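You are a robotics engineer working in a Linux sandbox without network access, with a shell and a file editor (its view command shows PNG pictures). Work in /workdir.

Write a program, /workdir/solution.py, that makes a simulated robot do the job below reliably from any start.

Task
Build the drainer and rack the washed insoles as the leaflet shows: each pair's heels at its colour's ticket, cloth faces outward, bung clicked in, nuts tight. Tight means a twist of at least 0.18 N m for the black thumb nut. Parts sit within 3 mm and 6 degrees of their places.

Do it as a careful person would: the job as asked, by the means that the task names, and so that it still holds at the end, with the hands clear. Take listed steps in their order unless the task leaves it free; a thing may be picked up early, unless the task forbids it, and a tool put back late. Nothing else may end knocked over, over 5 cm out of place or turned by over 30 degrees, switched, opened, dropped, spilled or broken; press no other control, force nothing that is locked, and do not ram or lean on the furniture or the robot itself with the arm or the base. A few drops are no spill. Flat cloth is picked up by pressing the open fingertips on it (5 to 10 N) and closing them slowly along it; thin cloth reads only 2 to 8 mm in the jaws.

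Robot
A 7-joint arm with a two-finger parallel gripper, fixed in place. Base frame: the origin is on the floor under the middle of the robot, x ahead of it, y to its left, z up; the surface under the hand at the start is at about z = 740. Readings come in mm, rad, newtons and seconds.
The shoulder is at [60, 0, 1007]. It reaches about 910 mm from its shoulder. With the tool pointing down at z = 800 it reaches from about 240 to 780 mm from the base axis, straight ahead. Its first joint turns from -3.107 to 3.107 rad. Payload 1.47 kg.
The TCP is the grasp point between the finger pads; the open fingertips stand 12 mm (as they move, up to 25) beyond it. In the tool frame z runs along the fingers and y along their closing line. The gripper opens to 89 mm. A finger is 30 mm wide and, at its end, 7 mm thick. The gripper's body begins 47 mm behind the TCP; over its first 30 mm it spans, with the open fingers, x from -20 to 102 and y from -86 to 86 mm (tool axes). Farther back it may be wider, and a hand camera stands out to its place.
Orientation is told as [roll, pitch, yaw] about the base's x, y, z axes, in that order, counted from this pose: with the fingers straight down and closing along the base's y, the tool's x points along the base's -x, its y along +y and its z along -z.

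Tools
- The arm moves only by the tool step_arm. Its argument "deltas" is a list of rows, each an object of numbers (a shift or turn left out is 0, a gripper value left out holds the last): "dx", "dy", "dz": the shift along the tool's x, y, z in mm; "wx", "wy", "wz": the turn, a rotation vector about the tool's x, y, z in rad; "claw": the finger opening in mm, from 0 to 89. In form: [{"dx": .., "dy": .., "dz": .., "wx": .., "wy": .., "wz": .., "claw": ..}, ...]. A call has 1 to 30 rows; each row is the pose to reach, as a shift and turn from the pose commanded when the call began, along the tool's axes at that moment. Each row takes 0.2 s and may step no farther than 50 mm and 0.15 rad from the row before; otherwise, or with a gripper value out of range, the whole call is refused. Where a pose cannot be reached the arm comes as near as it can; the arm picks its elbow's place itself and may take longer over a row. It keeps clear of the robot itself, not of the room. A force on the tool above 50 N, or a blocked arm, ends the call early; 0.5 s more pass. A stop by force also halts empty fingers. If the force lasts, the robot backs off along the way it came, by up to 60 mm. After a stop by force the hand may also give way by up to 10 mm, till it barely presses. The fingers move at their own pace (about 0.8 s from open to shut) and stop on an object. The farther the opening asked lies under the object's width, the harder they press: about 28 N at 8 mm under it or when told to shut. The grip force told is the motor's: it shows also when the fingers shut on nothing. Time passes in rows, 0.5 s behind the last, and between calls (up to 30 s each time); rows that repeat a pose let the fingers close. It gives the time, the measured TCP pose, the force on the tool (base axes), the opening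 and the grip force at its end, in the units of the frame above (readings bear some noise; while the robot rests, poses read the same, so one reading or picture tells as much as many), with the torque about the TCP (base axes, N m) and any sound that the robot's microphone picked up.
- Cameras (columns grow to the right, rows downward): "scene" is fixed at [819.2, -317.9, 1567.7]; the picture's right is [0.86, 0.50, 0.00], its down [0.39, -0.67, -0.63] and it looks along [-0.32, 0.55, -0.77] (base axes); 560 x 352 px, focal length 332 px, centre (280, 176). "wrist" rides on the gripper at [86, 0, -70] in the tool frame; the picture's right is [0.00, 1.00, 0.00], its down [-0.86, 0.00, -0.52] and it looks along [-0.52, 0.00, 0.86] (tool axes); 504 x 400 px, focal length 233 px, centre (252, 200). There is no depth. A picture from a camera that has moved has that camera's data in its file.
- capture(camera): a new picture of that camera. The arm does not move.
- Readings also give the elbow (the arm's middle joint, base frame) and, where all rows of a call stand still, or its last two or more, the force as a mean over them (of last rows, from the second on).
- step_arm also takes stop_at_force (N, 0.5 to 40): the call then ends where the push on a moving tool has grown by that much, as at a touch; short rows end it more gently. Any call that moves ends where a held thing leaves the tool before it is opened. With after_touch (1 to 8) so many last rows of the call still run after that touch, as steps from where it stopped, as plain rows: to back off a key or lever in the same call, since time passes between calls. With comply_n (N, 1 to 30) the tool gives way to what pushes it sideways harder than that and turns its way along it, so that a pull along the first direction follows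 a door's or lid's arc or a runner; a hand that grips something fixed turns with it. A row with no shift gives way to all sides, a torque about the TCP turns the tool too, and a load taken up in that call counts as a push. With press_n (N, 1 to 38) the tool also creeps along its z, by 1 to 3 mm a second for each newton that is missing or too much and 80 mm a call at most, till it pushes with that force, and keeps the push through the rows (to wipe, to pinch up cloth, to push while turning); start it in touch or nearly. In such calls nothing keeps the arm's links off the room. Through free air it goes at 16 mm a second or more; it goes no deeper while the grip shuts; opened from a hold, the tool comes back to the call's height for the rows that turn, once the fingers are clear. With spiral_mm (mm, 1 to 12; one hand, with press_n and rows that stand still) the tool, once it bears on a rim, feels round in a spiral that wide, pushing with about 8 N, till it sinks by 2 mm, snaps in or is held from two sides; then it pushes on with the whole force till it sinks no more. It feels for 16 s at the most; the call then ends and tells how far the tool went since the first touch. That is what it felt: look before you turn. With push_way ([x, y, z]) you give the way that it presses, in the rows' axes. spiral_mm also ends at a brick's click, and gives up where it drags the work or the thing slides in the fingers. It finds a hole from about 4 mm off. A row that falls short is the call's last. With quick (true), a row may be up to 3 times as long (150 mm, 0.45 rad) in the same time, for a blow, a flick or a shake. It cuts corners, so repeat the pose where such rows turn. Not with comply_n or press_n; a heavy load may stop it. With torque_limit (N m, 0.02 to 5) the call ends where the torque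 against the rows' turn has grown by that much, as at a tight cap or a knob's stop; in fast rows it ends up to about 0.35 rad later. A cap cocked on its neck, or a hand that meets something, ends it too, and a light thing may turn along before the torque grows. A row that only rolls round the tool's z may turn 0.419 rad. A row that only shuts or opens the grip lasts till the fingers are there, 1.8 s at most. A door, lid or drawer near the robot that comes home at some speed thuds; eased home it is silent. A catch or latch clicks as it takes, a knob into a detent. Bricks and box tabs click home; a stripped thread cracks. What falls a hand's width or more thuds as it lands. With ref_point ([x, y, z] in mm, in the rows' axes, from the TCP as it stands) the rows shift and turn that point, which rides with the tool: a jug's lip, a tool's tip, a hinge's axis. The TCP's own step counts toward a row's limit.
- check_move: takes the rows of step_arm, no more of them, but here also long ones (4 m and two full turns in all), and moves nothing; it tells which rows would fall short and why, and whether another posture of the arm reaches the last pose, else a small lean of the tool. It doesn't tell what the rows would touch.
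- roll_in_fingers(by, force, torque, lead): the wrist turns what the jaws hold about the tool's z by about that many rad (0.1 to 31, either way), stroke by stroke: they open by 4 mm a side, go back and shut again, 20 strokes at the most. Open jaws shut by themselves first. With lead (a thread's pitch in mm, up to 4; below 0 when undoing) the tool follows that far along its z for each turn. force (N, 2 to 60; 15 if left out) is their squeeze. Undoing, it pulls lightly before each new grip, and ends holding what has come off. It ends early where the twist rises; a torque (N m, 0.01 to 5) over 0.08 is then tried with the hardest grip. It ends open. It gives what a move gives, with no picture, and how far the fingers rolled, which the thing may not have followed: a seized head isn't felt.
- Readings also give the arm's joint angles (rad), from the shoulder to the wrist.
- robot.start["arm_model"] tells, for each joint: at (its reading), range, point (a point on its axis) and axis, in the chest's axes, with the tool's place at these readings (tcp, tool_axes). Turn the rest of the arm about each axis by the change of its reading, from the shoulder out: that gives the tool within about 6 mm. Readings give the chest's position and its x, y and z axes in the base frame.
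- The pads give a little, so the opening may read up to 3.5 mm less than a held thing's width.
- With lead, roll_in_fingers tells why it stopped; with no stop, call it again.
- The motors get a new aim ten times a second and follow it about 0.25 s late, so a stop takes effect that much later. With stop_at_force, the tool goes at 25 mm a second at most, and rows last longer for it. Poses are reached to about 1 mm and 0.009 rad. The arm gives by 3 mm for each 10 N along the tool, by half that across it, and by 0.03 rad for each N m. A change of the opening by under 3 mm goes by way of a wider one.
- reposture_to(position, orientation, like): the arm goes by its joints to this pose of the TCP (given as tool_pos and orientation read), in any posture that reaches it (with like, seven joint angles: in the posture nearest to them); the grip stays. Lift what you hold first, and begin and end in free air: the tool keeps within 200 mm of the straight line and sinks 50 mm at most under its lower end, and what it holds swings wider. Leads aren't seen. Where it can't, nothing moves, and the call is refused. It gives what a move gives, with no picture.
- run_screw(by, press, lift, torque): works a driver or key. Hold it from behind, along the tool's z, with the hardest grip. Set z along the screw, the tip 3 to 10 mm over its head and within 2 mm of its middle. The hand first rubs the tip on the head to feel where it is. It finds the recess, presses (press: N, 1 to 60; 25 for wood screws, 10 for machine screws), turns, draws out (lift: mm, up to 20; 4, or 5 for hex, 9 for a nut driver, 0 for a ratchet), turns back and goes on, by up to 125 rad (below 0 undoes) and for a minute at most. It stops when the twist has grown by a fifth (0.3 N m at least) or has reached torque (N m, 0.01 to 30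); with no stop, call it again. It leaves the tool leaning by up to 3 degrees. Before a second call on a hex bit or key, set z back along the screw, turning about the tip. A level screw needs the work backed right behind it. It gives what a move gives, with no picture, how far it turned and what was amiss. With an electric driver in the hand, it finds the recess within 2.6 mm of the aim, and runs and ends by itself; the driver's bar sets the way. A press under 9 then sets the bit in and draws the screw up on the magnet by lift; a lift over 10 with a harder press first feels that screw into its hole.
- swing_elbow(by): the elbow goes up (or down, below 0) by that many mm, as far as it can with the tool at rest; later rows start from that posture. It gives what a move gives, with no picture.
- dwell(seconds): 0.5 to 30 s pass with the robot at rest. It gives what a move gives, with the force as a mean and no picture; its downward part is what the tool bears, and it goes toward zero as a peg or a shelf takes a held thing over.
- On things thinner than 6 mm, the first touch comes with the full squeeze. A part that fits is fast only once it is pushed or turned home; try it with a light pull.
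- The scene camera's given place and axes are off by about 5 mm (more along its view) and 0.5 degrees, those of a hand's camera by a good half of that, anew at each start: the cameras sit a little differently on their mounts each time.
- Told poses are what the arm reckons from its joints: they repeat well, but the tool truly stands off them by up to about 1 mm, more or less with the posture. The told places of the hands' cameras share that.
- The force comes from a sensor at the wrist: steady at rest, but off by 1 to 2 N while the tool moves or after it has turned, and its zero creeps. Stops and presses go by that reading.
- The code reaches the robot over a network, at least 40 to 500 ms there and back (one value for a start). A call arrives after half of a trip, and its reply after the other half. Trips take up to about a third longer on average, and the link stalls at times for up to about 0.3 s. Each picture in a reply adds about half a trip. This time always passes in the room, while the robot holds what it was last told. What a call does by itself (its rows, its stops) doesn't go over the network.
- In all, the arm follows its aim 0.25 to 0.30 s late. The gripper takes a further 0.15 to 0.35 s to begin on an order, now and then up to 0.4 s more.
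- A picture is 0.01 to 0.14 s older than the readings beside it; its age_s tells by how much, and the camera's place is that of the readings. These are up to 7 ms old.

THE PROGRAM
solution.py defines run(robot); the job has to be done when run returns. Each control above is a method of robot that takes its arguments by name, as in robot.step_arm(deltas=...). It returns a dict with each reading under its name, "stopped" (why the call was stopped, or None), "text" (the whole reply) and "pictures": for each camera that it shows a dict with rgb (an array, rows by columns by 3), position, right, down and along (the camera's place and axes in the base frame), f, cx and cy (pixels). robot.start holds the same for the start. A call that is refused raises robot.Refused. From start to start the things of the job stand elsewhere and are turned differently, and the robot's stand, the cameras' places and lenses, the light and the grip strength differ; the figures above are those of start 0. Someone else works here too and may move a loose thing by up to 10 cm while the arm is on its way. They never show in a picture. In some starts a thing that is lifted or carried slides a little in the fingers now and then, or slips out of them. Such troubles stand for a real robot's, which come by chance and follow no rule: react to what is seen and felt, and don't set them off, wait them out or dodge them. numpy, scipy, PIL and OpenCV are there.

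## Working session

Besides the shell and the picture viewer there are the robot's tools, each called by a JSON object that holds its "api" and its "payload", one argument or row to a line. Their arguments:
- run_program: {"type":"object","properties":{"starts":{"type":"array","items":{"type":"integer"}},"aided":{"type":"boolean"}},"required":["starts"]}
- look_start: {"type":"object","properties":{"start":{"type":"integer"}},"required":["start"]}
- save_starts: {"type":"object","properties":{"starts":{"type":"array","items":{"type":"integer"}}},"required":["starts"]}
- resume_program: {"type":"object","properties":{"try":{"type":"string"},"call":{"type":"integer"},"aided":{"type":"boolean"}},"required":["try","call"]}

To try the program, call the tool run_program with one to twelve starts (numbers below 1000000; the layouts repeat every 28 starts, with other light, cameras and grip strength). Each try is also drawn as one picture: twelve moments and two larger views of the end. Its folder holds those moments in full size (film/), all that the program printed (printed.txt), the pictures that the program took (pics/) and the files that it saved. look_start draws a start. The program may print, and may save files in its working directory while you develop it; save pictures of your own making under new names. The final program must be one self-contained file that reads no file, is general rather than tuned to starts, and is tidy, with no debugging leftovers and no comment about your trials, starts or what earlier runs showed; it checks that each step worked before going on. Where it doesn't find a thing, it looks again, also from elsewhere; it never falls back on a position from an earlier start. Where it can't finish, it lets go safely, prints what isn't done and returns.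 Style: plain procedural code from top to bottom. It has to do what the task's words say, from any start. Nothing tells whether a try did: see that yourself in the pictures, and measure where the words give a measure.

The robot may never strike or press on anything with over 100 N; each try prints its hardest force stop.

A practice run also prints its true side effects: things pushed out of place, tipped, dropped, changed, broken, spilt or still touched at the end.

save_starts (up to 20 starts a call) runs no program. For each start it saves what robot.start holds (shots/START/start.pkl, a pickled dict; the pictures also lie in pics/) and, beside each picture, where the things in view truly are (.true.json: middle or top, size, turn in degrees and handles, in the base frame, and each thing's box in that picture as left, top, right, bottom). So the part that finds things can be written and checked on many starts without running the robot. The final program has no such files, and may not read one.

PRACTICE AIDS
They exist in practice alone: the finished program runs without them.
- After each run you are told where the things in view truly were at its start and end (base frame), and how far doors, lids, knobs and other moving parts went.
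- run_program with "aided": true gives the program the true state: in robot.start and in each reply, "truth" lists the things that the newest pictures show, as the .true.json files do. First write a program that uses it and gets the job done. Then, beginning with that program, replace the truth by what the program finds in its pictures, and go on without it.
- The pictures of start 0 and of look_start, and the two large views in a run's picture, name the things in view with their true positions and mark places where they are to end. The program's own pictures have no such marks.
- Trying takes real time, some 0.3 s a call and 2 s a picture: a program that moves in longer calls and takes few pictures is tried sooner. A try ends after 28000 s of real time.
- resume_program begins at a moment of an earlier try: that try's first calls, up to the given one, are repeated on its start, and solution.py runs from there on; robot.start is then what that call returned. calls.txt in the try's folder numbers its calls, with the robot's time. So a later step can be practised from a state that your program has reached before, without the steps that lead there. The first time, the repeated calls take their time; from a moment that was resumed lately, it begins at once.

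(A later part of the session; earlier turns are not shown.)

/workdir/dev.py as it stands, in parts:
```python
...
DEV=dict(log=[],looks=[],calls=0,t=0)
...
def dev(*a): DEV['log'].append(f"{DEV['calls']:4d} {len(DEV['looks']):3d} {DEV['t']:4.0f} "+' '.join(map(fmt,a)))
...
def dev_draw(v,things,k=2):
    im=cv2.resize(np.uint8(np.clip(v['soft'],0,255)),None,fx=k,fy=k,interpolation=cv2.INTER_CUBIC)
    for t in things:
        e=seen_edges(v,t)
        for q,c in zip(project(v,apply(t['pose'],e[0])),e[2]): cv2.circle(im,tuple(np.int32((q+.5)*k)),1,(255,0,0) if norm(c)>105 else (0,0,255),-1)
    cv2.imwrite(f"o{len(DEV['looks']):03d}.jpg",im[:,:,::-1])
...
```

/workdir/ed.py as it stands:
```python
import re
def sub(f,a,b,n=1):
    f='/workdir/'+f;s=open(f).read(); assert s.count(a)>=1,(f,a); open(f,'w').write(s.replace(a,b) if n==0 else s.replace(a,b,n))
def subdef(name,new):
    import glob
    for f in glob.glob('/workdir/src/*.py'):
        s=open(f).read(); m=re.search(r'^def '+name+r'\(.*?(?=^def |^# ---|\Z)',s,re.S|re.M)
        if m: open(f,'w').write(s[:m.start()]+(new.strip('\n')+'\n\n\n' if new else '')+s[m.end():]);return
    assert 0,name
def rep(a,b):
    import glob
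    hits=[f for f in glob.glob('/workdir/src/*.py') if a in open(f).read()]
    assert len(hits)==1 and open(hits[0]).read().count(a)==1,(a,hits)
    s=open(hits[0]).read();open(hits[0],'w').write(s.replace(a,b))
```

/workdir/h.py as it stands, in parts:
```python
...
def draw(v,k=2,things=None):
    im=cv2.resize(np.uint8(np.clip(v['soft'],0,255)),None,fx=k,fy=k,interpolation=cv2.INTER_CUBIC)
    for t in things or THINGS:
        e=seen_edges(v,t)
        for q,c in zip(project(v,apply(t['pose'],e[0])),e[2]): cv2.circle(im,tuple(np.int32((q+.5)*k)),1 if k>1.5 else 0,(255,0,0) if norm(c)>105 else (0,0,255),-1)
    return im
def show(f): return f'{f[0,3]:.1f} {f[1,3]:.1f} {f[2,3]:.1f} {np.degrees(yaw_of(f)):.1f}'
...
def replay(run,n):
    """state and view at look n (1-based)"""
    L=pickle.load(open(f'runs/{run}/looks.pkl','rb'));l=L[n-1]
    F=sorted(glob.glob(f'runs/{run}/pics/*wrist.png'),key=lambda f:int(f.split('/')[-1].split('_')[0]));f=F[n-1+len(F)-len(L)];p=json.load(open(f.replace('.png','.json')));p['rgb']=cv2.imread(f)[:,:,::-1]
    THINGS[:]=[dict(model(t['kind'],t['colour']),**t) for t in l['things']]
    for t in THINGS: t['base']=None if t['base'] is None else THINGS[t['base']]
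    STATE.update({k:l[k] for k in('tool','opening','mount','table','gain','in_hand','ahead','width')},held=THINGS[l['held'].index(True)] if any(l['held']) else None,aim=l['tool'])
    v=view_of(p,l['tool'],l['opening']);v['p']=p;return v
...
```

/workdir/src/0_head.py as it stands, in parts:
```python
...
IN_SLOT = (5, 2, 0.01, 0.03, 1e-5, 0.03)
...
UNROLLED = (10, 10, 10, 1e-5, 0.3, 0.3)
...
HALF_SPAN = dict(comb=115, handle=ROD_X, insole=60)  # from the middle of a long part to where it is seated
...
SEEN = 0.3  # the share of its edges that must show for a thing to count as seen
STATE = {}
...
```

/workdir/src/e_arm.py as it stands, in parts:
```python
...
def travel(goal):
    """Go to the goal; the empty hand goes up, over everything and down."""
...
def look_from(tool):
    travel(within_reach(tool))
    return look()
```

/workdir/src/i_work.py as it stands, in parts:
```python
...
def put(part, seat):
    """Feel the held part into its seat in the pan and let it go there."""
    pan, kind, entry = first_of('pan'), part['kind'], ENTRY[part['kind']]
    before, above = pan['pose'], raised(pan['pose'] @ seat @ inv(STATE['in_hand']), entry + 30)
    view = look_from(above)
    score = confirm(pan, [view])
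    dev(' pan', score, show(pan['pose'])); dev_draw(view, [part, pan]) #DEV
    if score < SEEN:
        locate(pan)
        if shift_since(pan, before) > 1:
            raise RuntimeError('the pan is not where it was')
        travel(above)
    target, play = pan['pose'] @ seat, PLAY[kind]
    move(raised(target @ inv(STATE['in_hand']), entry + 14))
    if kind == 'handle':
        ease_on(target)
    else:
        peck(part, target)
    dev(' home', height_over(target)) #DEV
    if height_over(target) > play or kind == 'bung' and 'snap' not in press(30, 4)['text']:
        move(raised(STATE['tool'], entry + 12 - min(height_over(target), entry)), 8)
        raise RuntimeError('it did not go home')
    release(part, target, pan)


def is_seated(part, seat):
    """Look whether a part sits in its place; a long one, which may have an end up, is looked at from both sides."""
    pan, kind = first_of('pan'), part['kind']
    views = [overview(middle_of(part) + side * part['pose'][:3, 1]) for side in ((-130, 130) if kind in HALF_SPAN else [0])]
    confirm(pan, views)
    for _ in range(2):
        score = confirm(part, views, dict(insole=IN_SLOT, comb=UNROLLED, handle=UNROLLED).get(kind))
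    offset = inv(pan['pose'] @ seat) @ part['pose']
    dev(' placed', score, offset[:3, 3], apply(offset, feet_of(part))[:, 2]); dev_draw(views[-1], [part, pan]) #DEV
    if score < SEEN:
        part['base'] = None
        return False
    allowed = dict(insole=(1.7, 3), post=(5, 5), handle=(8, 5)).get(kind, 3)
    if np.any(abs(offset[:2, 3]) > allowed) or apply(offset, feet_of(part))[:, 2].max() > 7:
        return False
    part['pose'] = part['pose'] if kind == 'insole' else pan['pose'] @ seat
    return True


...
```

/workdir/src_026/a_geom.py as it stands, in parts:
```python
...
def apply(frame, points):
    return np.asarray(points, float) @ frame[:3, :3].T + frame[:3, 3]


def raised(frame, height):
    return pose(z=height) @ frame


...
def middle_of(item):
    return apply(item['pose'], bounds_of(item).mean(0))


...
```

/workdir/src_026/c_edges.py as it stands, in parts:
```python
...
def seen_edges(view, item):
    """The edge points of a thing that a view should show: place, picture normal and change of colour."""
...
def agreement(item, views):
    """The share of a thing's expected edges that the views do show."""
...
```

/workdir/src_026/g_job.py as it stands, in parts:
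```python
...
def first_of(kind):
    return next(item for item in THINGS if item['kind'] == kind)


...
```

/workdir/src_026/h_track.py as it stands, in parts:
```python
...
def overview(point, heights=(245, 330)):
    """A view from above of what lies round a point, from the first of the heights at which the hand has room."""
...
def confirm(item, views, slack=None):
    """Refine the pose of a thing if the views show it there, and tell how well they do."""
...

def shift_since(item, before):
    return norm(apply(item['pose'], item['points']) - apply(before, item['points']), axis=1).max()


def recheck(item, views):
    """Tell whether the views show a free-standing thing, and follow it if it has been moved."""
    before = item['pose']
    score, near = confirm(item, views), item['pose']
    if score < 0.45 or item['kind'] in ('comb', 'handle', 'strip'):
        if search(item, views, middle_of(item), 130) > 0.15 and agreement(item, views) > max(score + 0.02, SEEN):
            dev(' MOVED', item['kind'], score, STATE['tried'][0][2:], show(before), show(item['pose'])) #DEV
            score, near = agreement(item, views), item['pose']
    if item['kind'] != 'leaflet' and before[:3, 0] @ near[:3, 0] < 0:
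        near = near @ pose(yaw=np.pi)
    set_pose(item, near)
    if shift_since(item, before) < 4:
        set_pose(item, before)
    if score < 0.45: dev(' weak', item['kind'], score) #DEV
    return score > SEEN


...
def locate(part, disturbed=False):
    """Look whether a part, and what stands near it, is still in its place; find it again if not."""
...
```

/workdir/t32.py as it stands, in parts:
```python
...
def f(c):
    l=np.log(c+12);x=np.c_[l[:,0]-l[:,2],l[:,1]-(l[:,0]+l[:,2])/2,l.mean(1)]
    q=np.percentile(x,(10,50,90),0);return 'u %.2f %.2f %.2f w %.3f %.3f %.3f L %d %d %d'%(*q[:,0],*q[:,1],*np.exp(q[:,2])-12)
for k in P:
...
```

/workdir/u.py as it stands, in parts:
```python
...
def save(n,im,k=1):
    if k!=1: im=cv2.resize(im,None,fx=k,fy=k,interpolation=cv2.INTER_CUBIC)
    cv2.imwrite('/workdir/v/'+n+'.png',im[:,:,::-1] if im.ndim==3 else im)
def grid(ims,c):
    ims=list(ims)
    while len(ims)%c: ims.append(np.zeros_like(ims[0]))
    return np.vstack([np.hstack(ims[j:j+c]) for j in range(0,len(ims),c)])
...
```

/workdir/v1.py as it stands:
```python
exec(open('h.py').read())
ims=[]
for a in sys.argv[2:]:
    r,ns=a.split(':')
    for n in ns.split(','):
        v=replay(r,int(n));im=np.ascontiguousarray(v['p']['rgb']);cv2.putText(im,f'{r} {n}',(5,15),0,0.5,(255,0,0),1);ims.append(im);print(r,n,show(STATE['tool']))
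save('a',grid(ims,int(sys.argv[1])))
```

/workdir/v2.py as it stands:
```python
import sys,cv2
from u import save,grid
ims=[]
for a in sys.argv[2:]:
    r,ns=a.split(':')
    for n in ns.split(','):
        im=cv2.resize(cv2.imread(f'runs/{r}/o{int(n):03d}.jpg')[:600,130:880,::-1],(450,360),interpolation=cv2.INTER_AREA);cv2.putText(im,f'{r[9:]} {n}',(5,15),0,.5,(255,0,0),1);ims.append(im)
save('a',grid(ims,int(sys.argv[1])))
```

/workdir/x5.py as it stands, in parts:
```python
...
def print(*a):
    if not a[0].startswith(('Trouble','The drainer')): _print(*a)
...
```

```bash
cd /workdir && grep -E 'STEP| pan |TROUBLE|placed|calibrated|MOVED pan|weak pan' runs/028_start20/log.txt | cut -c1-150 | sed -n 20,75p; echo; grep -E 'STEP| pan |TROUBLE|placed|calibrated|MOVED pan|weak pan' runs/028_start31/log.txt | cut -c1-150 | sed -n '2,3p;30,95p'
```

```text
 302  57  607 STEP purple ticket 425.9 101.0 743.9 141.86
 317  60  632  pan 0.59 330.0 392.5 739.9 -43.72
 328  61  652  placed 0.77 [-0.76 -0.98 -0. ] [-0. -0.]
 328  61  652 STEP grey insole 174.4 655.9 747.9 61.50
 343  64  683  pan 0.77 330.5 393.1 739.9 -43.69
 357  66  708  placed 0.70 [ 0.43 -0.12 -0. ] [-0. -0.]
 357  66  708 STEP grey insole 100.1 696.3 747.9 61.46
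 372  69  738  pan 0.80 330.4 393.1 739.9 -43.70
 387  71  763  placed 0.72 [ 0.21 0.44 -0. ] [-0. -0.]
 387  71  763 STEP blue insole 223.1 629.1 747.9 61.50
 402  74  791  pan 0.76 330.3 392.8 739.9 -43.74
 416  76  815  placed 0.66 [ 0.26 -0.33 -0. ] [-0. -0.]
 416  76  815 STEP blue insole 51.1 722.7 747.9 61.46
 431  79  846  pan 0.76 330.2 393.0 739.9 -43.79
 448  81  874  placed 0.75 [ 0.01 0.18 -0. ] [-0. -0.]
 448  81  874 STEP orange insole 124.5 683.4 747.9 61.52
 451  82  878  weak pan 0.45
 465  84  909  pan 0.72 330.2 393.3 739.9 -43.73
 479  86  934  placed 0.75 [ 0.65 0.15 -0. ] [-0. -0.]
 479  86  934 STEP orange insole 198.5 642.7 747.9 61.52
 494  89  965  pan 0.73 330.1 392.9 739.9 -43.67
 508  91  989  placed 0.78 [ 0.72 -0.06 -0. ] [-0. -0.]
 508  91  989 STEP purple insole 76.1 709.7 747.9 61.47
 523  94 1024  pan 0.71 329.8 393.2 739.9 -43.59
 537  96 1047  placed 0.70 [-0.19 0.08 0. ] [0. 0.]
 537  96 1047 STEP purple insole 150.0 669.6 747.9 61.53
 540  97 1052  weak pan 0.44
 552  99 1085  pan 0.22 327.5 391.7 739.9 -45.29
 555 100 1090  TROUBLE the pan is not where it was
 565 101 1116  weak pan 0.40
 577 103 1149  pan 0.17 326.3 391.4 739.9 -45.56
 580 104 1154  TROUBLE the pan is not where it was
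 590 105 1181  weak pan 0.34
 602 107 1214  pan 0.15 327.3 391.8 739.9 -45.24
 605 108 1219  TROUBLE the pan is not where it was
 615 109 1245  weak pan 0.40
 627 111 1277  pan 0.23 326.6 391.0 739.9 -45.72
 630 112 1283  TROUBLE the pan is not where it was
 655 115 1342  pan 0.50 330.5 392.9 739.9 -43.73
 671 117 1368  placed 0.72 [1.22 0.71 0. ] [-0. 0.]
 671 117 1368 STEP black post 656.7 179.0 749.9 59.49
 686 120 1405  pan 0.71 330.3 392.4 739.9 -43.71
 698 121 1432  placed 0.78 [-0.29 0.53 -0. ] [-0. -0.]
 698 121 1432 STEP black post 687.2 230.7 749.9 59.49
 713 124 1464  pan 0.76 330.3 392.7 739.9 -43.72
 726 125 1494  placed 0.85 [ 0.03 -0.41 -0. ] [-0. -0.]
 726 125 1494 STEP teal handle 570.2 245.9 739.9 43.75
 741 128 1524  pan 0.79 330.0 393.0 739.9 -43.81
 779 130 1572  placed 0.48 [-2.89 -0.31 -2.35] [-6.12 1.42]
 779 130 1572 STEP black nut 621.4 118.7 739.9 133.07
 794 133 1609  pan 0.59 330.3 392.9 739.9 -43.71
 881 133 1843 STEP black nut 696.9 117.8 739.9 133.07
 900 136 1877  pan 0.76 329.6 392.8 739.9 -43.64

  56  16   82 calibrated (1.54 0.64) 409.0 289.7 740.0 -44.03 [ 85.36 -3.66 -72.09]
  75  20  124 STEP red bung 618.6 -90.8 740.0 172.40
 467  84  900  placed 0.75 [ 0.63 0.46 -0. ] [-0. -0.]
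 467  84  900 STEP blue insole 334.4 528.5 748.0 54.85
 482  87  931  pan 0.75 409.3 289.7 740.0 -43.98
 496  89  955  placed 0.74 [ 4.76 -0.29 -0. ] [-0. -0.]
 517  92  989  placed 0.76 [ 0.34 -0.3 -0. ] [-0. -0.]
 517  92  989 STEP blue insole 174.4 641.1 748.0 54.80
 532  95 1021  pan 0.80 409.3 290.0 740.0 -43.93
 550  97 1050  placed 0.69 [ 0.68 0.17 -0. ] [-0. -0.]
 550  97 1050 STEP orange insole 242.4 593.7 748.0 54.82
 553  98 1054  weak pan 0.43
 565 100 1083  pan 0.30 405.1 287.9 740.0 -46.67
 568 101 1090  TROUBLE the pan is not where it was
 589 104 1143  pan 0.73 409.1 289.9 740.0 -43.97
 603 106 1166  placed 0.81 [ 6.63 -0.24 -0. ] [-0. -0.]
 627 109 1201  placed 0.76 [-0.86 0.35 -0. ] [-0. -0.]
 627 109 1201 STEP orange insole 311.5 544.6 748.0 54.87
 642 112 1231  pan 0.84 409.1 290.0 740.0 -44.00
 656 114 1254  placed 0.76 [ 1.2 0.25 -0. ] [-0. -0.]
 656 114 1254 STEP purple insole 197.3 625.3 748.0 54.84
 671 117 1287  pan 0.80 409.1 290.3 740.0 -44.06
 685 119 1310  placed 0.78 [ 2.66 0.01 -0. ] [-0. -0.]
 706 122 1342  placed 0.80 [-0.42 0.32 -0. ] [-0. -0.]
 706 122 1342 STEP purple insole 266.2 577.0 748.0 54.86
 721 125 1375  pan 0.65 409.1 289.8 740.0 -43.89
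 735 127 1399  placed 0.76 [ 0.81 0.41 -0. ] [-0. -0.]
 735 127 1399 STEP black post 675.8 102.0 750.0 52.01
 748 129 1433  TROUBLE it slipped out of the fingers
 816 139 1580  pan 0.82 408.9 289.4 740.0 -44.07
 828 140 1607  placed 0.79 [-0.28 -0.04 0. ] [0. 0.]
 828 140 1607 STEP black post 712.7 149.3 750.0 52.01
 843 143 1638  pan 0.83 408.9 290.1 740.0 -44.10
 859 144 1670  placed 0.82 [ 0.24 0.43 -0. ] [-0. -0.]
 859 144 1670 STEP teal handle 769.2 274.7 740.0 136.71
 879 147 1714  pan 0.81 408.9 289.6 740.0 -44.09
 917 149 1761  placed 0.41 [-1.61 2.26 -9.19] [-26.84 8.46]
 931 151 1792  pan 0.70 409.1 289.6 740.0 -44.01
1035 151 1906  TROUBLE it did not go home
1080 158 1996  TROUBLE it slipped out of the fingers
1118 166 2073  pan 0.79 409.3 289.7 740.0 -44.06
1156 168 2119  placed 0.34 [-2.69 -1.6 -6.19] [ 9.53 -21.91]
1169 170 2149  pan 0.67 409.3 289.7 740.0 -44.04
1266 170 2254  TROUBLE it did not go home
1311 177 2347  TROUBLE it slipped out of the fingers
1349 185 2419  pan 0.80 409.3 289.6 740.0 -44.11
1397 187 2478  placed 0.41 [ 4.63 -2.84 -10.17] [ 6.71 -27.05]
1397 187 2478 STEP black nut 714.6 38.0 740.0 26.61
1407 189 2496  TROUBLE a move fell short
1439 197 2562  pan 0.63 409.4 289.5 740.0 -44.00
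1523 197 2779 STEP black nut 655.7 26.3 740.0 133.07
1543 200 2814  pan 0.69 408.9 290.0 740.0 -43.98
1637 200 3046 STEP again bung
1637 200 3046 STEP again comb
1637 200 3046 STEP again comb
1637 200 3046 STEP again ticket
1637 200 3046 STEP again ticket
1637 200 3046 STEP again ticket
1637 200 3046 STEP again ticket
1637 200 3046 STEP again insole
1645 202 3056  placed 0.78 [-0.09 0.73 -0. ] [-0. -0.]
1645 202 3056 STEP again insole
1651 204 3064  placed 0.73 [ 0.54 0.61 -0. ] [-0. -0.]
1651 204 3064 STEP again insole
1657 206 3073  placed 0.83 [ 0.35 0.05 -0. ] [-0. -0.]
1657 206 3073 STEP again insole
1663 208 3082  placed 0.73 [ 0.61 0.33 -0.01] [-0.01 -0.01]
1663 208 3082 STEP again insole
```

```bash
cd /workdir && export OMP_NUM_THREADS=1 && cat > t50.py <<'E'
exec(open('h.py').read())
ims=[]
for run,n in (('028_start20',97),('028_start20',82),('028_start31',98),('028_start20',101)):
    v=replay(run,n);pan=first_of('pan');b=pan['pose']
    a0=agreement(pan,[v]);ims.append(draw(v,1.4,[pan]));s=confirm(pan,[v]);print(run,n,a0,s,show(b),show(pan['pose']),len(seen_edges(v,pan)[0]))
save(grid(ims,2))
E
timeout 200 python t50.py; cat u.py
```

```text
028_start20 97 0.454119689139689 0.4383393370467866 330.2 393.1 739.9 -43.7 327.5 391.7 739.9 -45.3 43
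028_start20 82 0.435205979434534 0.445753495266841 330.3 393.1 739.9 -43.7 329.8 393.0 739.9 -43.8 21
028_start31 98 0.2990532343384527 0.4296667449173451 409.0 289.9 740.0 -43.9 405.1 287.9 740.0 -46.7 30
028_start20 101 0.39774404951431025 0.3988240667887415 330.3 392.8 739.9 -43.7 326.3 391.4 739.9 -45.6 43
import pickle,cv2,numpy as np,json
def load(i): return pickle.load(open(f'/workdir/shots/{i}/start.pkl','rb'))
def ray(p,u,v): return np.array(p['along'])+np.array(p['right'])*(u-p['cx'])/p['f']+np.array(p['down'])*(v-p['cy'])/p['f']
def onz(p,u,v,z):
    r=ray(p,u,v); return np.array(p['position'])+r*(z-p['position'][2])/r[2]
def proj(p,P):
    d=np.asarray(P,float)-p['position']; z=d@p['along']
    return np.stack([p['cx']+p['f']*(d@p['right'])/z,p['cy']+p['f']*(d@p['down'])/z],-1)
def pic(path):
    p=json.load(open(path.replace('.png','.json')))
    for k in('position','right','down','along'): p[k]=np.array(p[k])
    p['rgb']=cv2.imread(path)[:,:,::-1].copy(); return p
def tri(obs):
    A=np.zeros((3,3));b=np.zeros(3)
    for p,u,v in obs:
        r=ray(p,u,v);r/=np.linalg.norm(r);M=np.eye(3)-np.outer(r,r);A+=M;b+=M@p['position']
    return np.linalg.solve(A,b)
def ortho(p,c,yaw,z,w,h,res=0.5):
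    a=np.radians(yaw);ex=np.array([np.cos(a),np.sin(a),0]);ey=np.array([-np.sin(a),np.cos(a),0])
    X,Y=np.meshgrid(np.arange(-w/2,w/2,res)+res/2,-(np.arange(-h/2,h/2,res)+res/2))
    P=np.array([c[0],c[1],z])+X[...,None]*ex+Y[...,None]*ey
    uv=proj(p,P).astype(np.float32)-0.5
    return cv2.remap(p['rgb'],uv[...,0],uv[...,1],cv2.INTER_CUBIC)
def save(n,im,k=1):
    if k!=1: im=cv2.resize(im,None,fx=k,fy=k,interpolation=cv2.INTER_CUBIC)
    cv2.imwrite('/workdir/v/'+n+'.png',im[:,:,::-1] if im.ndim==3 else im)
def grid(ims,c):
    ims=list(ims)
    while len(ims)%c: ims.append(np.zeros_like(ims[0]))
    return np.vstack([np.hstack(ims[j:j+c]) for j in range(0,len(ims),c)])
def drawbox(im,p,t,k,col=(255,0,255)):
    a=np.radians(t['yaw']);R=np.array([[np.cos(a),-np.sin(a),0],[np.sin(a),np.cos(a),0],[0,0,1]])
    C=np.array([[x,y,z] for x in(-.5,.5) for y in(-.5,.5) for z in(-.5,.5)])
    uv=proj(p,(C*t['size'])@R.T+t['centre'])*k
    for i in range(8):
        for j in range(i):
            if abs(C[i]-C[j]).sum()==1: cv2.line(im,tuple(uv[i].astype(int)),tuple(uv[j].astype(int)),col,1)
def plane(p,o,ex,ey,w,h,res=0.2,g=10):
    X,Y=np.meshgrid(np.arange(-w/2,w/2,res)+res/2,-(np.arange(-h/2,h/2,res)+res/2))
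    P=np.array(o,float)+X[...,None]*np.array(ex)+Y[...,None]*np.array(ey)
    uv=proj(p,P).astype(np.float32)-0.5
    im=cv2.remap(p['rgb'],uv[...,0],uv[...,1],cv2.INTER_CUBIC)
    im=(255*(im/255.)**.75).astype(np.uint8)
    if g:
      for x in np.arange(-(w//2//g)*g,w/2,g):
        for y in np.arange(-(h//2//g)*g,h/2,g):
            cv2.circle(im,(int((x+w/2)/res),int((h/2-y)/res)),3 if x==0 and y==0 else 1,(255,0,0) if x%(5*g) or y%(5*g) else (0,0,255),-1)
    return imTraceback (most recent call last):
  File "/workdir/t50.py", line 6, in <module>
    save(grid(ims,2))
    ~~~~^^^^^^^^^^^^^
TypeError: save() missing 1 required positional argument: 'im'
```

```bash
cd /workdir && export OMP_NUM_THREADS=1 && for k in comb handle; do echo == $k; for d in runs/028_*; do awk -v k=$k '/STEP/{c=($6==k)} c&&/placed/{$1=$2=$3=$4="";printf "%s;",$0}' $d/log.txt; echo; done; done; python v2.py 2 028_start31:149,168,187 028_start20:130; ./K 028_start26 . 200 | tail -5; tail -32 runs/028_start26/log.txt | cut -c1-200
```

```text
== comb
    0.51 [ 0.26 0.35 -1.33] [-1.26 -1.41];    0.45 [ 0.46 0.27 -1.52] [-1.64 -1.4 ];
    0.51 [ 0.5 0.59 -0.78] [-1.03 -0.53];    0.49 [ 0.41 0.33 -1.17] [-1.19 -1.15];
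    0.46 [-0.37 0.03 -1.3 ] [-1.36 -1.24];    0.49 [ 0.47 0.08 -1.95] [-2.05 -1.84];
    0.50 [ 0.27 0.21 -0.73] [-0.61 -0.86];    0.51 [-0.48 0. -0.82] [-0.72 -0.91];
    0.50 [ 0.04 -0.26 -0.51] [-0.71 -0.31];    0.51 [ 0.26 0.17 -1.47] [-1.12 -1.82];
    0.49 [ 0.43 -0.81 -1.21] [-1.21 -1.2 ];    0.46 [-0.86 0.44 -1.61] [-1.81 -1.41];
    0.53 [ 0.16 -0.12 -1.29] [-0.92 -1.66];    0.57 [-0.05 0.31 -1.35] [-1.71 -1. ];
    0.43 [-0.2 -0.34 -1.72] [-1.59 -1.86];    0.37 [ 0.69 0.46 -1.75] [-1.71 -1.79];
    0.46 [ 0.12 -0.14 -1.34] [-1.22 -1.47];    0.49 [-0.77 -0.2 -1.85] [-2.18 -1.52];
    0.50 [-0.92 -0.36 -1.48] [-1.31 -1.65];    0.50 [ 0.11 -0.05 -1.23] [-1.19 -1.28];
    0.48 [-0.19 -0.09 -1.97] [-1.8 -2.14];    0.57 [-0.53 0.13 -1.83] [-1.96 -1.7 ];
    0.50 [ 0.12 0.01 -1.39] [-1.59 -1.19];    0.54 [-0.55 -0.5 0.04] [-0.01 0.08];
== handle
    0.42 [-0. -0.48 1.12] [-0.21 2.46];
    0.47 [ 1.22 0.88 -1.68] [-0.82 -2.55];
    0.48 [-2.89 -0.31 -2.35] [-6.12 1.42];
    0.14 [ 0. -0. 0.] [0. 0.];    0.44 [ 0.1 -0.7 -1.45] [-1.88 -1.03];

    0.46 [0. 0.39 0.77] [-0.94 2.49];
    0.41 [-1.61 2.26 -9.19] [-26.84 8.46];    0.34 [-2.69 -1.6 -6.19] [ 9.53 -21.91];    0.41 [ 4.63 -2.84 -10.17] [ 6.71 -27.05];
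    0.51 [-0. -0.12 0.07] [0.07 0.06];
    0.44 [-2.45 -0.2 0.26] [-0.47 0.99];
    0.39 [-0.4 -1.14 -1.22] [-2.4 -0.03];
    0.47 [-0. -0.06 -1.18] [-4.32 1.96];
    0.48 [0. 0.32 0.76] [1.05 0.47];
178 white comb; g 14; home 31; !it did not go home; sd 11; #49 1.07; g 14; home 0.10; placed 0.51
369 grey ticket; g 6.10; home 0.10; placed 0.67
395 blue ticket; g 6.10; home 0.20; placed 0.69
422 orange ticket; g 6.10; home 0.10; placed 0.59
455 purple ticket; g 6.10; !it slipped out of the fingers; #73 1.28; F0.00; g 0.00; !no hold; #80 1.13
 448  64  684     > stopped in row 3: TOUCH | 
 448  64  684  felt 0.10 1.40 0
 448  64  684  home 0.10
 455  65  693  placed 0.59 [-0.57 -0.03 0. ] [0. 0.]
 455  65  693 STEP purple ticket 359.6 -135.0 744.1 97.94
 458  66  696  plan 0.06 ([ 0. 0. 44.5] 0.00 0)
 463  67  703  seen 0.75 [-0.92 -0.25 0. ]
 465  67  706   settle [-0.56 0.18 -0.49]
 466  67  707  gripped 6.10
 467  67  708   carry 20 [114 115 123] [ 68 85 89 124 144 124]
 468  67  715     > stopped in row 19: the held thing left the tool; the commanded pose is now the measured one | heard: thud
 468  67  715  TROUBLE it slipped out of the fingers
 479  70  726  trace [450.65 203.02] (0.79 0.37 1.11) [455.97 103.94 751.11]
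 493  73  744  close (0.77 0.63 1.28) [455.74 103.78 751.11] [-0. 1. 0.]
 493  73  744  plan inf None
 493  73  744  plan 5 None
 493  73  744  plan 2.51 ([ 0. 24.96 18.25] -1.50 -0.07)
 493  73  744  FETCH 627.8 -118.2 743.1 -101.76 0.00 [ 0.07 -0.01 -1. ]
 499  74  760  seen 0.71 [ 0.5 -0. 0.03]
 501  74  762   settle [-0.56 -0.19 -0.37]
 502  74  764  gripped 0.00
 503  74  765  TROUBLE the fingers did not get hold of it
 514  77  780  trace [455.32 103.96] (0.74 0.38 1.07) [431.52 113.41 751.11]
 524  80  792  close (0.74 0.45 1.13) [431.14 112.88 751.11] [-0. 1. 0.]
 524  80  792  plan inf None
 524  80  792  plan 5 None
 524  80  792  plan 5 None
 524  80  792  plan inf None
 524  80  792  plan inf None
 524  80  792  plan inf None
 524  80  792  STOPPED no way to grip the purple ticket was found
 526  80  811 END cpu 182.83
```

View /workdir/v/a.png

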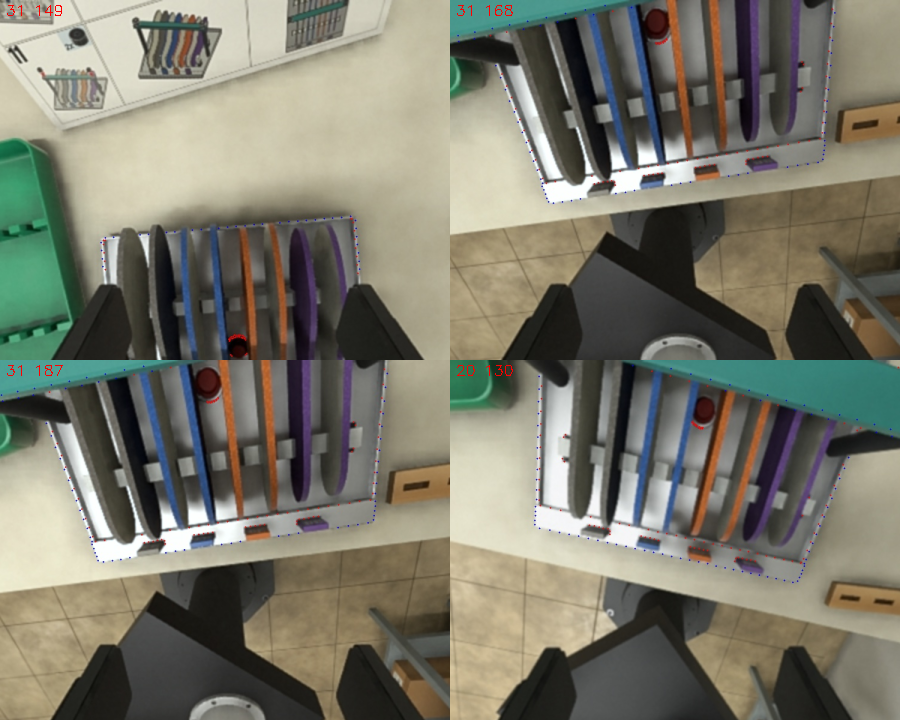

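```bash
cd /workdir && export OMP_NUM_THREADS=1 && python v2.py 2 028_start26:73,74,80 && cp v/a.png v/b.png && python v1.py 2 028_start26:74,78,79,80
```

```text
028_start26 74 457.7 101.1 812.4 -109.0
028_start26 78 437.4 25.2 985.0 4.0
028_start26 79 387.6 188.6 985.3 30.1
028_start26 80 362.4 91.1 890.3 17.1
```

View /workdir/v/a.png

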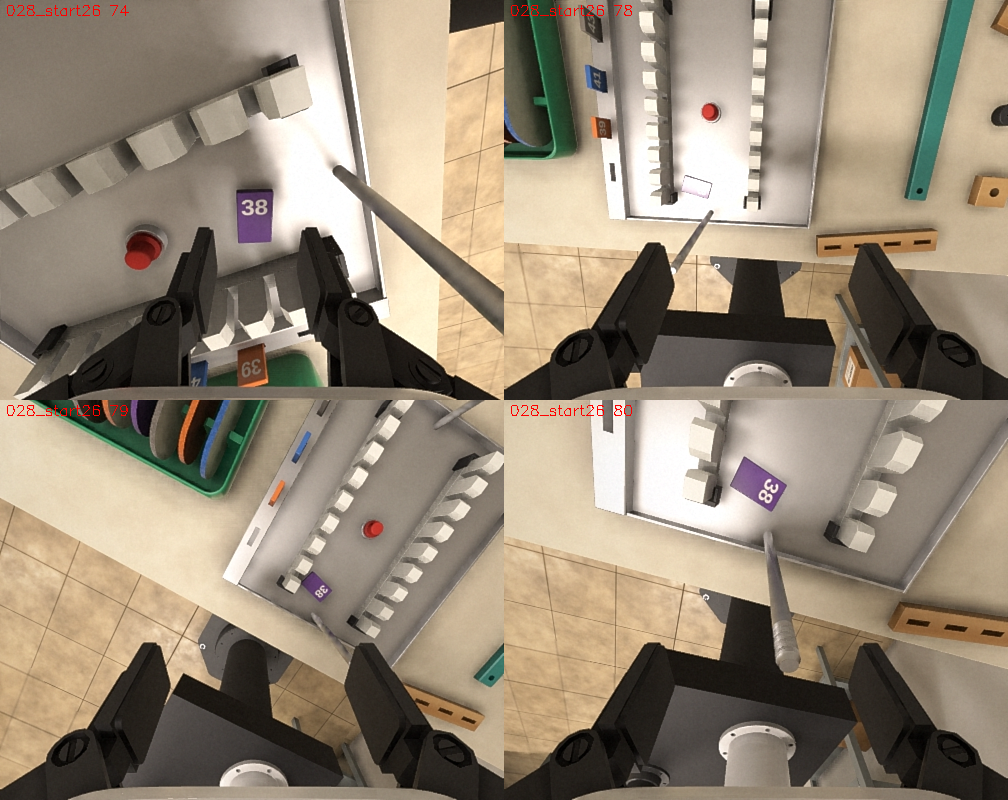

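```bash
cd /workdir && for f in runs/02*/log.txt runs/01[6-9]*/log.txt; do awk -v f=$f '/STEP/{k=$6} / plan /{p=$0} /gripped/{ if(k=="ticket" && p !~ /0\. 0\. 44.5/){sub(/.*plan/,"",p); print substr(f,6,13), p, "->", $5}}' $f; done; cat t21.py; cat x5.py
```

```text
020_start112/  0.26 ([ 1.13 -0. 46.34] 0.14 0) -> 5.90
021_start22/l  0.38 ([-1.13 0. 46.34] -0.14 0) -> 6.00
021_start25/l  2.29 ([-0. 27.59 30.26] 1.05 0.00) -> 24.00
023_start131/  1.70 ([ 0. 25.23 41.17] -0.64 0.00) -> 24.00
023_start132/  1.04 ([ 0. 24.06 16.5 ] -1.57 0.00) -> 24.00
023_start132/  1.00 ([ 0. 24.06 43.5 ] -1.57 0.00) -> 24.00
023_start132/  1.00 ([ 0. 24.06 43.5 ] -1.57 0.00) -> 24.00
023_start132/  1.00 ([ 0. 24.06 43.5 ] -1.57 0.00) -> 24.00
023_start132/  1.00 ([ 0. 24.06 43.5 ] -1.57 0.00) -> 24.00
023_start132/  1.00 ([ 0. 24.06 43.5 ] -1.57 0.00) -> 24.00
023_start132/  1.00 ([ 0. 24.06 43.5 ] -1.57 0.00) -> 24.50
023_start132/  1.00 ([ 0. 24.06 43.5 ] -1.57 0.00) -> 24.00
023_start132/  1.00 ([ 0. 24.06 43.5 ] -1.57 0.00) -> 24.00
023_start132/  1.00 ([ 0. 24.06 43.5 ] -1.57 0.00) -> 24.00
023_start132/  1.00 ([ 0. 24.06 43.5 ] -1.57 0.00) -> 24.00
023_start132/  2.48 ([ 0. 27.59 29.68] 1.07 0.00) -> 24.00
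023_start132/  0.60 ([-2.34 0. 47.65] -0.28 0.00) -> 6.00
023_start133/  1.91 ([ 0. 14.65 53.38] 1.07 0.00) -> 25.20
023_start134/  2.96 ([ 0. 7.49 48.37] -0.56 0) -> 24.40
023_start134/  1.58 ([-14.32 0. 47.19] 0.84 0) -> 0.00
023_start134/  2.20 ([14.32 -0. 47.19] 0.84 0) -> 6.00
023_start134/  2.21 ([ 0. 7.49 48.37] -0.56 0) -> 25.20
023_start134/  1.59 ([-0. -2.27 47.42] -0.28 0) -> 24.00
023_start135/  4.49 ([ 0. 27.54 31.65] 1.00 0.14) -> 23.80
023_start135/  1.83 ([ 0. 27.54 31.65] 1.00 0.00) -> 24.10
023_start136/  1.95 ([ 0. 24.36 42.94] -0.57 0.00) -> 24.40
023_start136/  0.32 ([ 1.13 -0. 46.34] 0.14 0) -> 6.00
023_start136/  0.30 ([-1.13 0. 46.34] 0.14 0) -> 6.00
025_start134/  0.46 ([-1.13 0. 46.34] -0.14 0) -> 6.00
025_start136/  0.32 ([ 1.13 -0. 46.34] 0.14 0) -> 6.00
027_start146/  5.15 ([-20.86 0. 39.55] 0.79 -0.21) -> 0.00
027_start146/  3.65 ([ 0. 24.06 16.5 ] -1.57 0.14) -> 0.00
027_start147/  0.33 ([-1.13 0. 46.34] -0.14 0) -> 6.00
027_start147/  3.88 ([-9.55 0. 50.86] 0.79 -0.07) -> 0.00
027_start147/  4.10 ([-22.41 0. 34.89] 1.00 -0.14) -> 6.00
027_start147/  0.36 ([-1.13 0. 46.34] -0.14 0) -> 6.00
027_start147/  0.83 ([-4.01 0. 48.4 ] -0.42 0) -> 6.00
027_start147/  1.05 ([-7.61 0. 48.57] -0.56 0) -> 6.00
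027_start147/  3.49 ([ 0. 27.54 31.65] 1.00 0.00) -> 23.90
027_start147/  1.62 ([-7.61 0. 48.57] 0.56 0) -> 6.00
027_start147/  0.82 ([-4.01 0. 48.4 ] -0.42 0) -> 6.00
027_start147/  0.85 ([-4.01 0. 48.4 ] -0.42 0) -> 6.00
027_start148/  1.17 ([ 0. 26.89 36.17] -1.29 0.00) -> 24.00
027_start148/  3.30 ([ 0. 27.59 29.68] 1.07 0.07) -> 24.00
027_start148/  2.60 ([ 0. 27.59 29.68] 1.07 0.00) -> 24.00
027_start150/  3.12 ([ 0. 27.54 31.65] 1.00 -0.07) -> 24.00
027_start150/  2.47 ([ 0. 24.06 16.5 ] -1.57 0.00) -> 24.00
027_start150/  1.03 ([ 0. 26.89 36.17] -1.29 0.00) -> 24.00
027_start150/  1.10 ([ 0. 27.49 32.29] -1.14 0.00) -> 24.00
027_start150/  2.81 ([ 0. 25.23 41.17] -0.64 -0.07) -> 24.00
027_start151/  1.74 ([ 0. 27.54 31.65] 1.00 0.00) -> 24.10
027_start151/  1.35 ([ 0. 24.06 16.5 ] -1.57 0.00) -> 24.10
027_start151/  1.68 ([ 0. 25.23 41.17] -0.64 0.00) -> 24.10
028_start26/l  2.51 ([ 0. 24.96 18.25] -1.50 -0.07) -> 0.00
028_start35/l  0.33 ([-1.13 0. 46.34] -0.14 0) -> 6.00
028_start35/l  0.83 ([-4.01 0. 48.4 ] -0.42 0) -> 6.00
028_start35/l  1.05 ([-7.61 0. 48.57] -0.56 0) -> 6.00
028_start35/l  0.82 ([-4.01 0. 48.4 ] -0.42 0) -> 6.00
016_start24/l  0.22 ([-1.13 0. 46.34] 0.14 0) -> 6.00
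016_start7/lo  0.23 ([-1.13 0. 46.34] -0.14 0) -> 5.90
016_start7/lo  0.71 ([ 2.34 0. 47.65] -0.28 0) -> 5.90
016_start7/lo  0.95 ([-7.61 0. 48.57] -0.56 0) -> 5.90
016_start7/lo  0.72 ([-4.01 0. 48.4 ] -0.42 0) -> 5.90
019_start18/l  1.23 ([ 0. 24.46 17.25] -1.54 0.00) -> 32.00
019_start22/l  0.36 ([-1.13 0. 46.34] -0.14 0) -> 6.00
019_start24/l  0.22 ([ 1.13 -0. 46.34] 0.14 0) -> 6.00
__name__='x';exec(open('drops.py').read())
D=drops();res=pickle.load(open('v/res.pkl','rb'));O=[]
def take(p,plan): t=p['pose']@plan['grip'];O.append(f"take(w{plan['width']} o{plan['opening']} p{np.arctan2(t[2,0],-t[2,2]):.1f} s{t[2,1]:.1f})")
def set_down(p,f): p['pose']=f if p['kind']!='insole' or f[2,2]<.1 else pose(*apply(f,(55,0,0))[:2],762,yaw_of(f))@pose(-55);O.append(f'down({f[2,2]:.1f},{f[2,0]:.0f})')
def climb(*a): pass
set_claw=travel=move=climb
def feel(g,f):
    if f==4: STATE['g']=g
    else: part['pose']=pose(*(g-STATE['g'])[:3,3])@part['pose'];O.append(f"nudge{np.int32((g-STATE['g'])[:2,3])}")
def go(c,seat):
  pan=first_of('pan');O[:]=[];t=time.time()
  for i in range(5):
    plan=choose_grip(c,grips_of(c),[pan['pose']@seat@t for t in turns_of(c)],ENTRY[c['kind']]+14)
    if plan: take(c,plan);O.append('OK');break
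    try: fetch(c) or (O.append("P"),pluck(c))[1] or nudge(c)
    except LookupError as e: O.append('NONE');break
  return ' '.join(O)+' %.0fs'%(time.time()-t)
if len(sys.argv)>1:
 for k in eval(sys.argv[1]):
    d=D[k];state(d['run'],d['n']+1);part=THINGS[d['i']];pan=first_of('pan')
    for p,seat in steps():
        if p is part: break
        p.update(pose=pan['pose']@seat,base=pan)
    part['pose']=res[k]
    print(k,d['kind'],'%.0f'%np.degrees(np.arccos(min(part['pose'][2,2],1))),go(part,seat),flush=True)

# test of the recoveries: drop parts once on the way
def look():
    note(STATE['robot'].dwell(seconds=0.5));check_grip()
    r=STATE['robot'].capture(camera='wrist');picture=r['pictures']['wrist']
    if STATE['held'] is not None: STATE['held']['pose']=STATE['tool']@STATE['in_hand']
    dev_look();DEV['looks'][-1]['truth']=DEV['truth']=r.get('truth')
    return view_of(picture,STATE['tool'],STATE['opening'])
def dev_carry(path):
    if not DEV.get('drop'): return path
    DEV['drop']=False
    part=STATE['held'];k=int(DEV['rng'].integers(1,max(2,int(len(path)*0.85))))
    STATE["fell"]=DEV["step"]>7;follow(path[:k]);part['pose']=STATE['tool']@STATE['in_hand'];STATE['held']=None
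    follow(path[k:k+3],claw=STATE['width']+12)
    dev('DROP',k,len(path),middle_of(part))
    raise RuntimeError('dropped')
_trace=trace
def trace(part):
    v=_trace(part);tr=DEV['truth'];tr=tr if isinstance(tr,list) else sum(tr.values(),[])
    T=[t for t in tr if part['kind'] in t['name'] and (part['colour'] in t['name'] or part['kind'] not in('ticket','insole')) and not(part['kind']=='handle' and 'post' in t['name'])]
    if T:
        t=min(T,key=lambda t:norm(middle_of(part)-t['centre']));dev(' ERR',np.round(middle_of(part)-t['centre']),int(np.degrees(np.arccos(min(1,part['pose'][2,2])))),t.get('tilt'))
    return v
_install=install
_print=print
def print(*a):
    if not a[0].startswith(('Trouble','The drainer')): _print(*a)
def install(part,seat):
    if 'rng' not in DEV:
        seed=int(abs(STATE['robot'].start['pictures']['wrist']['rgb'].astype(int).sum()));DEV.update(rng=np.random.default_rng(seed),step=-1,mode=seed%len(MODES))
    DEV['step']+=1
    todo=MODES[DEV['mode']]
    if DEV.get('fails',0)>=2 or DEV['step']>=todo['end'] or DEV['step'] in todo.get('skip',()): return True
    DEV['drop']=DEV['step'] in todo['drop']
    try: ok=_install(part,seat)
    except LookupError as e: dev(' GAVE UP',e);ok=False
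    if not ok:
        _print('FAILED',part['colour'],part['kind']);dev(' FAILED');clear_hand();DEV['fails']=DEV.get('fails',0)+1
    return True
MODES=[dict(drop=range(0,7),end=7)]
ATTEMPTS=9
```

```bash
cd /workdir && export OMP_NUM_THREADS=1 && cp -r src src_028 && cat > e1.py <<'E'
from ed import *
rep('''def shift_since(item, before):
    return norm(apply(item['pose'], item['points']) - apply(before, item['points']), axis=1).max()
''','''def shift_since(item, before, views=()):
    """How far a thing has moved; with views, how far those of its edges have that they show."""
    points = np.vstack([seen_edges(view, item)[0] for view in views] or [item['points']])
    return norm(apply(item['pose'], points) - apply(before, points), axis=1).max(initial=0)
''')
rep("    if shift_since(item, before) < 4:\n","    if shift_since(item, before, views) < 4:\n")
rep('''    before, above = pan['pose'], raised(pan['pose'] @ seat @ inv(STATE['in_hand']), entry + 30)
    view = look_from(above)
    score = confirm(pan, [view])
    dev(' pan', score, show(pan['pose'])); dev_draw(view, [part, pan]) #DEV
    if score < SEEN:
        locate(pan)
        if shift_since(pan, before) > 1:
            raise RuntimeError('the pan is not where it was')
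        travel(above)
''','''    before, above = pan['pose'], raised(seat @ inv(STATE['in_hand']), entry + 30)
    view = look_from(before @ above)
    score = confirm(pan, [view])
    dev(' pan', score, show(pan['pose'])); dev_draw(view, [part, pan]) #DEV
    if score < SEEN:
        locate(pan)
        if shift_since(pan, before) > 12:
            raise RuntimeError('the pan is not where it was')
        confirm(pan, [look_from(pan['pose'] @ above)])
''')
rep('''    """Look whether a part sits in its place; a long one, which may have an end up, is looked at from both sides."""
    pan, kind = first_of('pan'), part['kind']
    views = [overview(middle_of(part) + side * part['pose'][:3, 1]) for side in ((-130, 130) if kind in HALF_SPAN else [0])]
    confirm(pan, views)
    for _ in range(2):
        score = confirm(part, views, dict(insole=IN_SLOT, comb=UNROLLED, handle=UNROLLED).get(kind))
''','''    """Look whether a part sits in its place; one that may have an end up is looked at from both sides."""
    pan, kind = first_of('pan'), part['kind']
    slack = dict(insole=IN_SLOT, comb=UNROLLED).get(kind)
    views = [overview(middle_of(part) + side * part['pose'][:3, 1]) for side in ((-130, 130) if slack else [0])]
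    confirm(pan, views)
    for _ in range(2):
        score = confirm(part, views, slack)
''')
E
python e1.py && cat > t50.py <<'E'
exec(open('h.py').read())
for run,n in (('028_start20',97),('028_start20',82),('028_start31',98),('028_start20',101),('028_start20',105),('028_start20',109)):
    v=replay(run,n);pan=first_of('pan');b=pan['pose']
    a0=agreement(pan,[v]);s=confirm(pan,[v]);print(run,n,'%.2f %.2f'%(a0,s),shift_since(pan,b),shift_since(pan,b,[v]))
E
timeout 200 python t50.py; grep -h "MOVED" runs/02[0-8]*/log.txt | awk '{d=sqrt(($9-$13)^2+($10-$14)^2); if(d>4) print $5,$6,$7,$8,int(d),$12-$16}' | sort | head -70
```

```text
028_start20 97 0.45 0.44 8.452758809508662 3.1840879513348606
028_start20 82 0.44 0.45 0.6438621302254754 0.4060808676884226
028_start31 98 0.30 0.43 13.945190177240795 5.6690285174726815
028_start20 101 0.40 0.40 10.651888832092354 3.009697208943758
028_start20 105 0.37 0.34 8.45486919072038 2.7729113307525908
028_start20 109 0.37 0.40 11.16993134339806 3.8697452716989567
bung 0.00 (0.67 0.92) 64 0
bung 0.01 (0.61 0.63) 94 0
bung 0.10 (0.42 0.47) 9 -313.12
bung 0.16 (0.62 0.50) 17 -99.92
bung 0.40 (0.67 0.66) 26 -293.12
comb 0.04 (0.85 0.40) 87 -0.02
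comb 0.05 (0.99 0.78) 46 0.75
comb 0.12 (1.16 0.58) 66 17.26
comb 0.13 (0.97 0.35) 30 -162.04
comb 0.13 (1.05 0.51) 52 -9.92
comb 0.16 (0.48 0.59) 54 -177.87
comb 0.18 (0.86 0.47) 18 192.77
comb 0.24 (1.37 0.72) 23 177.19
comb 0.25 (1.16 0.48) 7 -183.43
comb 0.28 (0.38 0.42) 46 1.99
comb 0.33 (0.89 0.41) 32 -1.8
comb 0.34 (0.48 0.42) 17 0.12
comb 0.40 (0.50 0.44) 11 -0.6
comb 0.42 (0.62 0.47) 23 0.94
comb 0.42 (0.88 0.60) 84 -0.23
comb 0.43 (0.99 0.60) 83 -0.45
comb 0.49 (1.01 0.56) 80 0.34
comb 0.49 (1.13 0.74) 83 0.15
comb 0.53 (0.91 0.53) 86 0.04
comb 0.55 (1.15 0.55) 83 -179.33
comb 0.56 (1.15 0.56) 83 -179.77
comb 0.56 (1.21 0.76) 4 -179.49
comb 0.63 (0.82 0.63) 83 -0.05
leaflet 0.16 (0.42 0.39) 21 -0.27
leaflet 0.17 (0.50 0.58) 17 0.41
leaflet 0.18 (0.35 0.56) 21 -1.52
leaflet 0.18 (0.56 0.40) 15 2.84
leaflet 0.20 (0.69 0.37) 19 1.87
leaflet 0.21 (0.71 0.31) 8 0.09
leaflet 0.23 (0.84 0.44) 14 -2.33
leaflet 0.25 (0.63 0.49) 16 3.52
leaflet 0.25 (0.65 0.39) 6 2.29
leaflet 0.25 (0.76 0.42) 8 -6.52
leaflet 0.26 (0.70 0.62) 17 0.49
leaflet 0.29 (0.68 0.37) 18 1.2
leaflet 0.29 (0.73 0.33) 10 4.27
leaflet 0.30 (0.87 0.58) 13 -3.34
leaflet 0.32 (0.73 0.42) 15 -3.76
leaflet 0.33 (0.57 0.48) 11 -0.01
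leaflet 0.33 (0.75 0.38) 9 1.31
leaflet 0.43 (0.69 0.46) 4 -0.33
leaflet 0.45 (0.75 0.64) 16 0.17
nut 0.06 (0.71 0.88) 76 27.42
nut 0.16 (0.76 0.74) 15 0
nut 0.24 (0.40 0.42) 7 -13.31
nut 0.27 (0.53 0.32) 4 53.23
stand 0.40 (0.60 0.56) 4 0.08
stand 0.44 (0.45 0.55) 25 -1.22
ticket 0.10 (0.46 0.66) 53 -185.5
ticket 0.17 (0.33 0.50) 144 133.81
ticket 0.25 (0.42 0.36) 78 -180.26
ticket 0.29 (0.43 0.37) 55 -181.98
ticket 0.33 (0.46 0.37) 11 33.42
tub 0.08 (0.63 0.31) 115 10.54
tub 0.08 (0.76 0.50) 43 12.25
tub 0.11 (0.77 0.43) 44 -174.48
```

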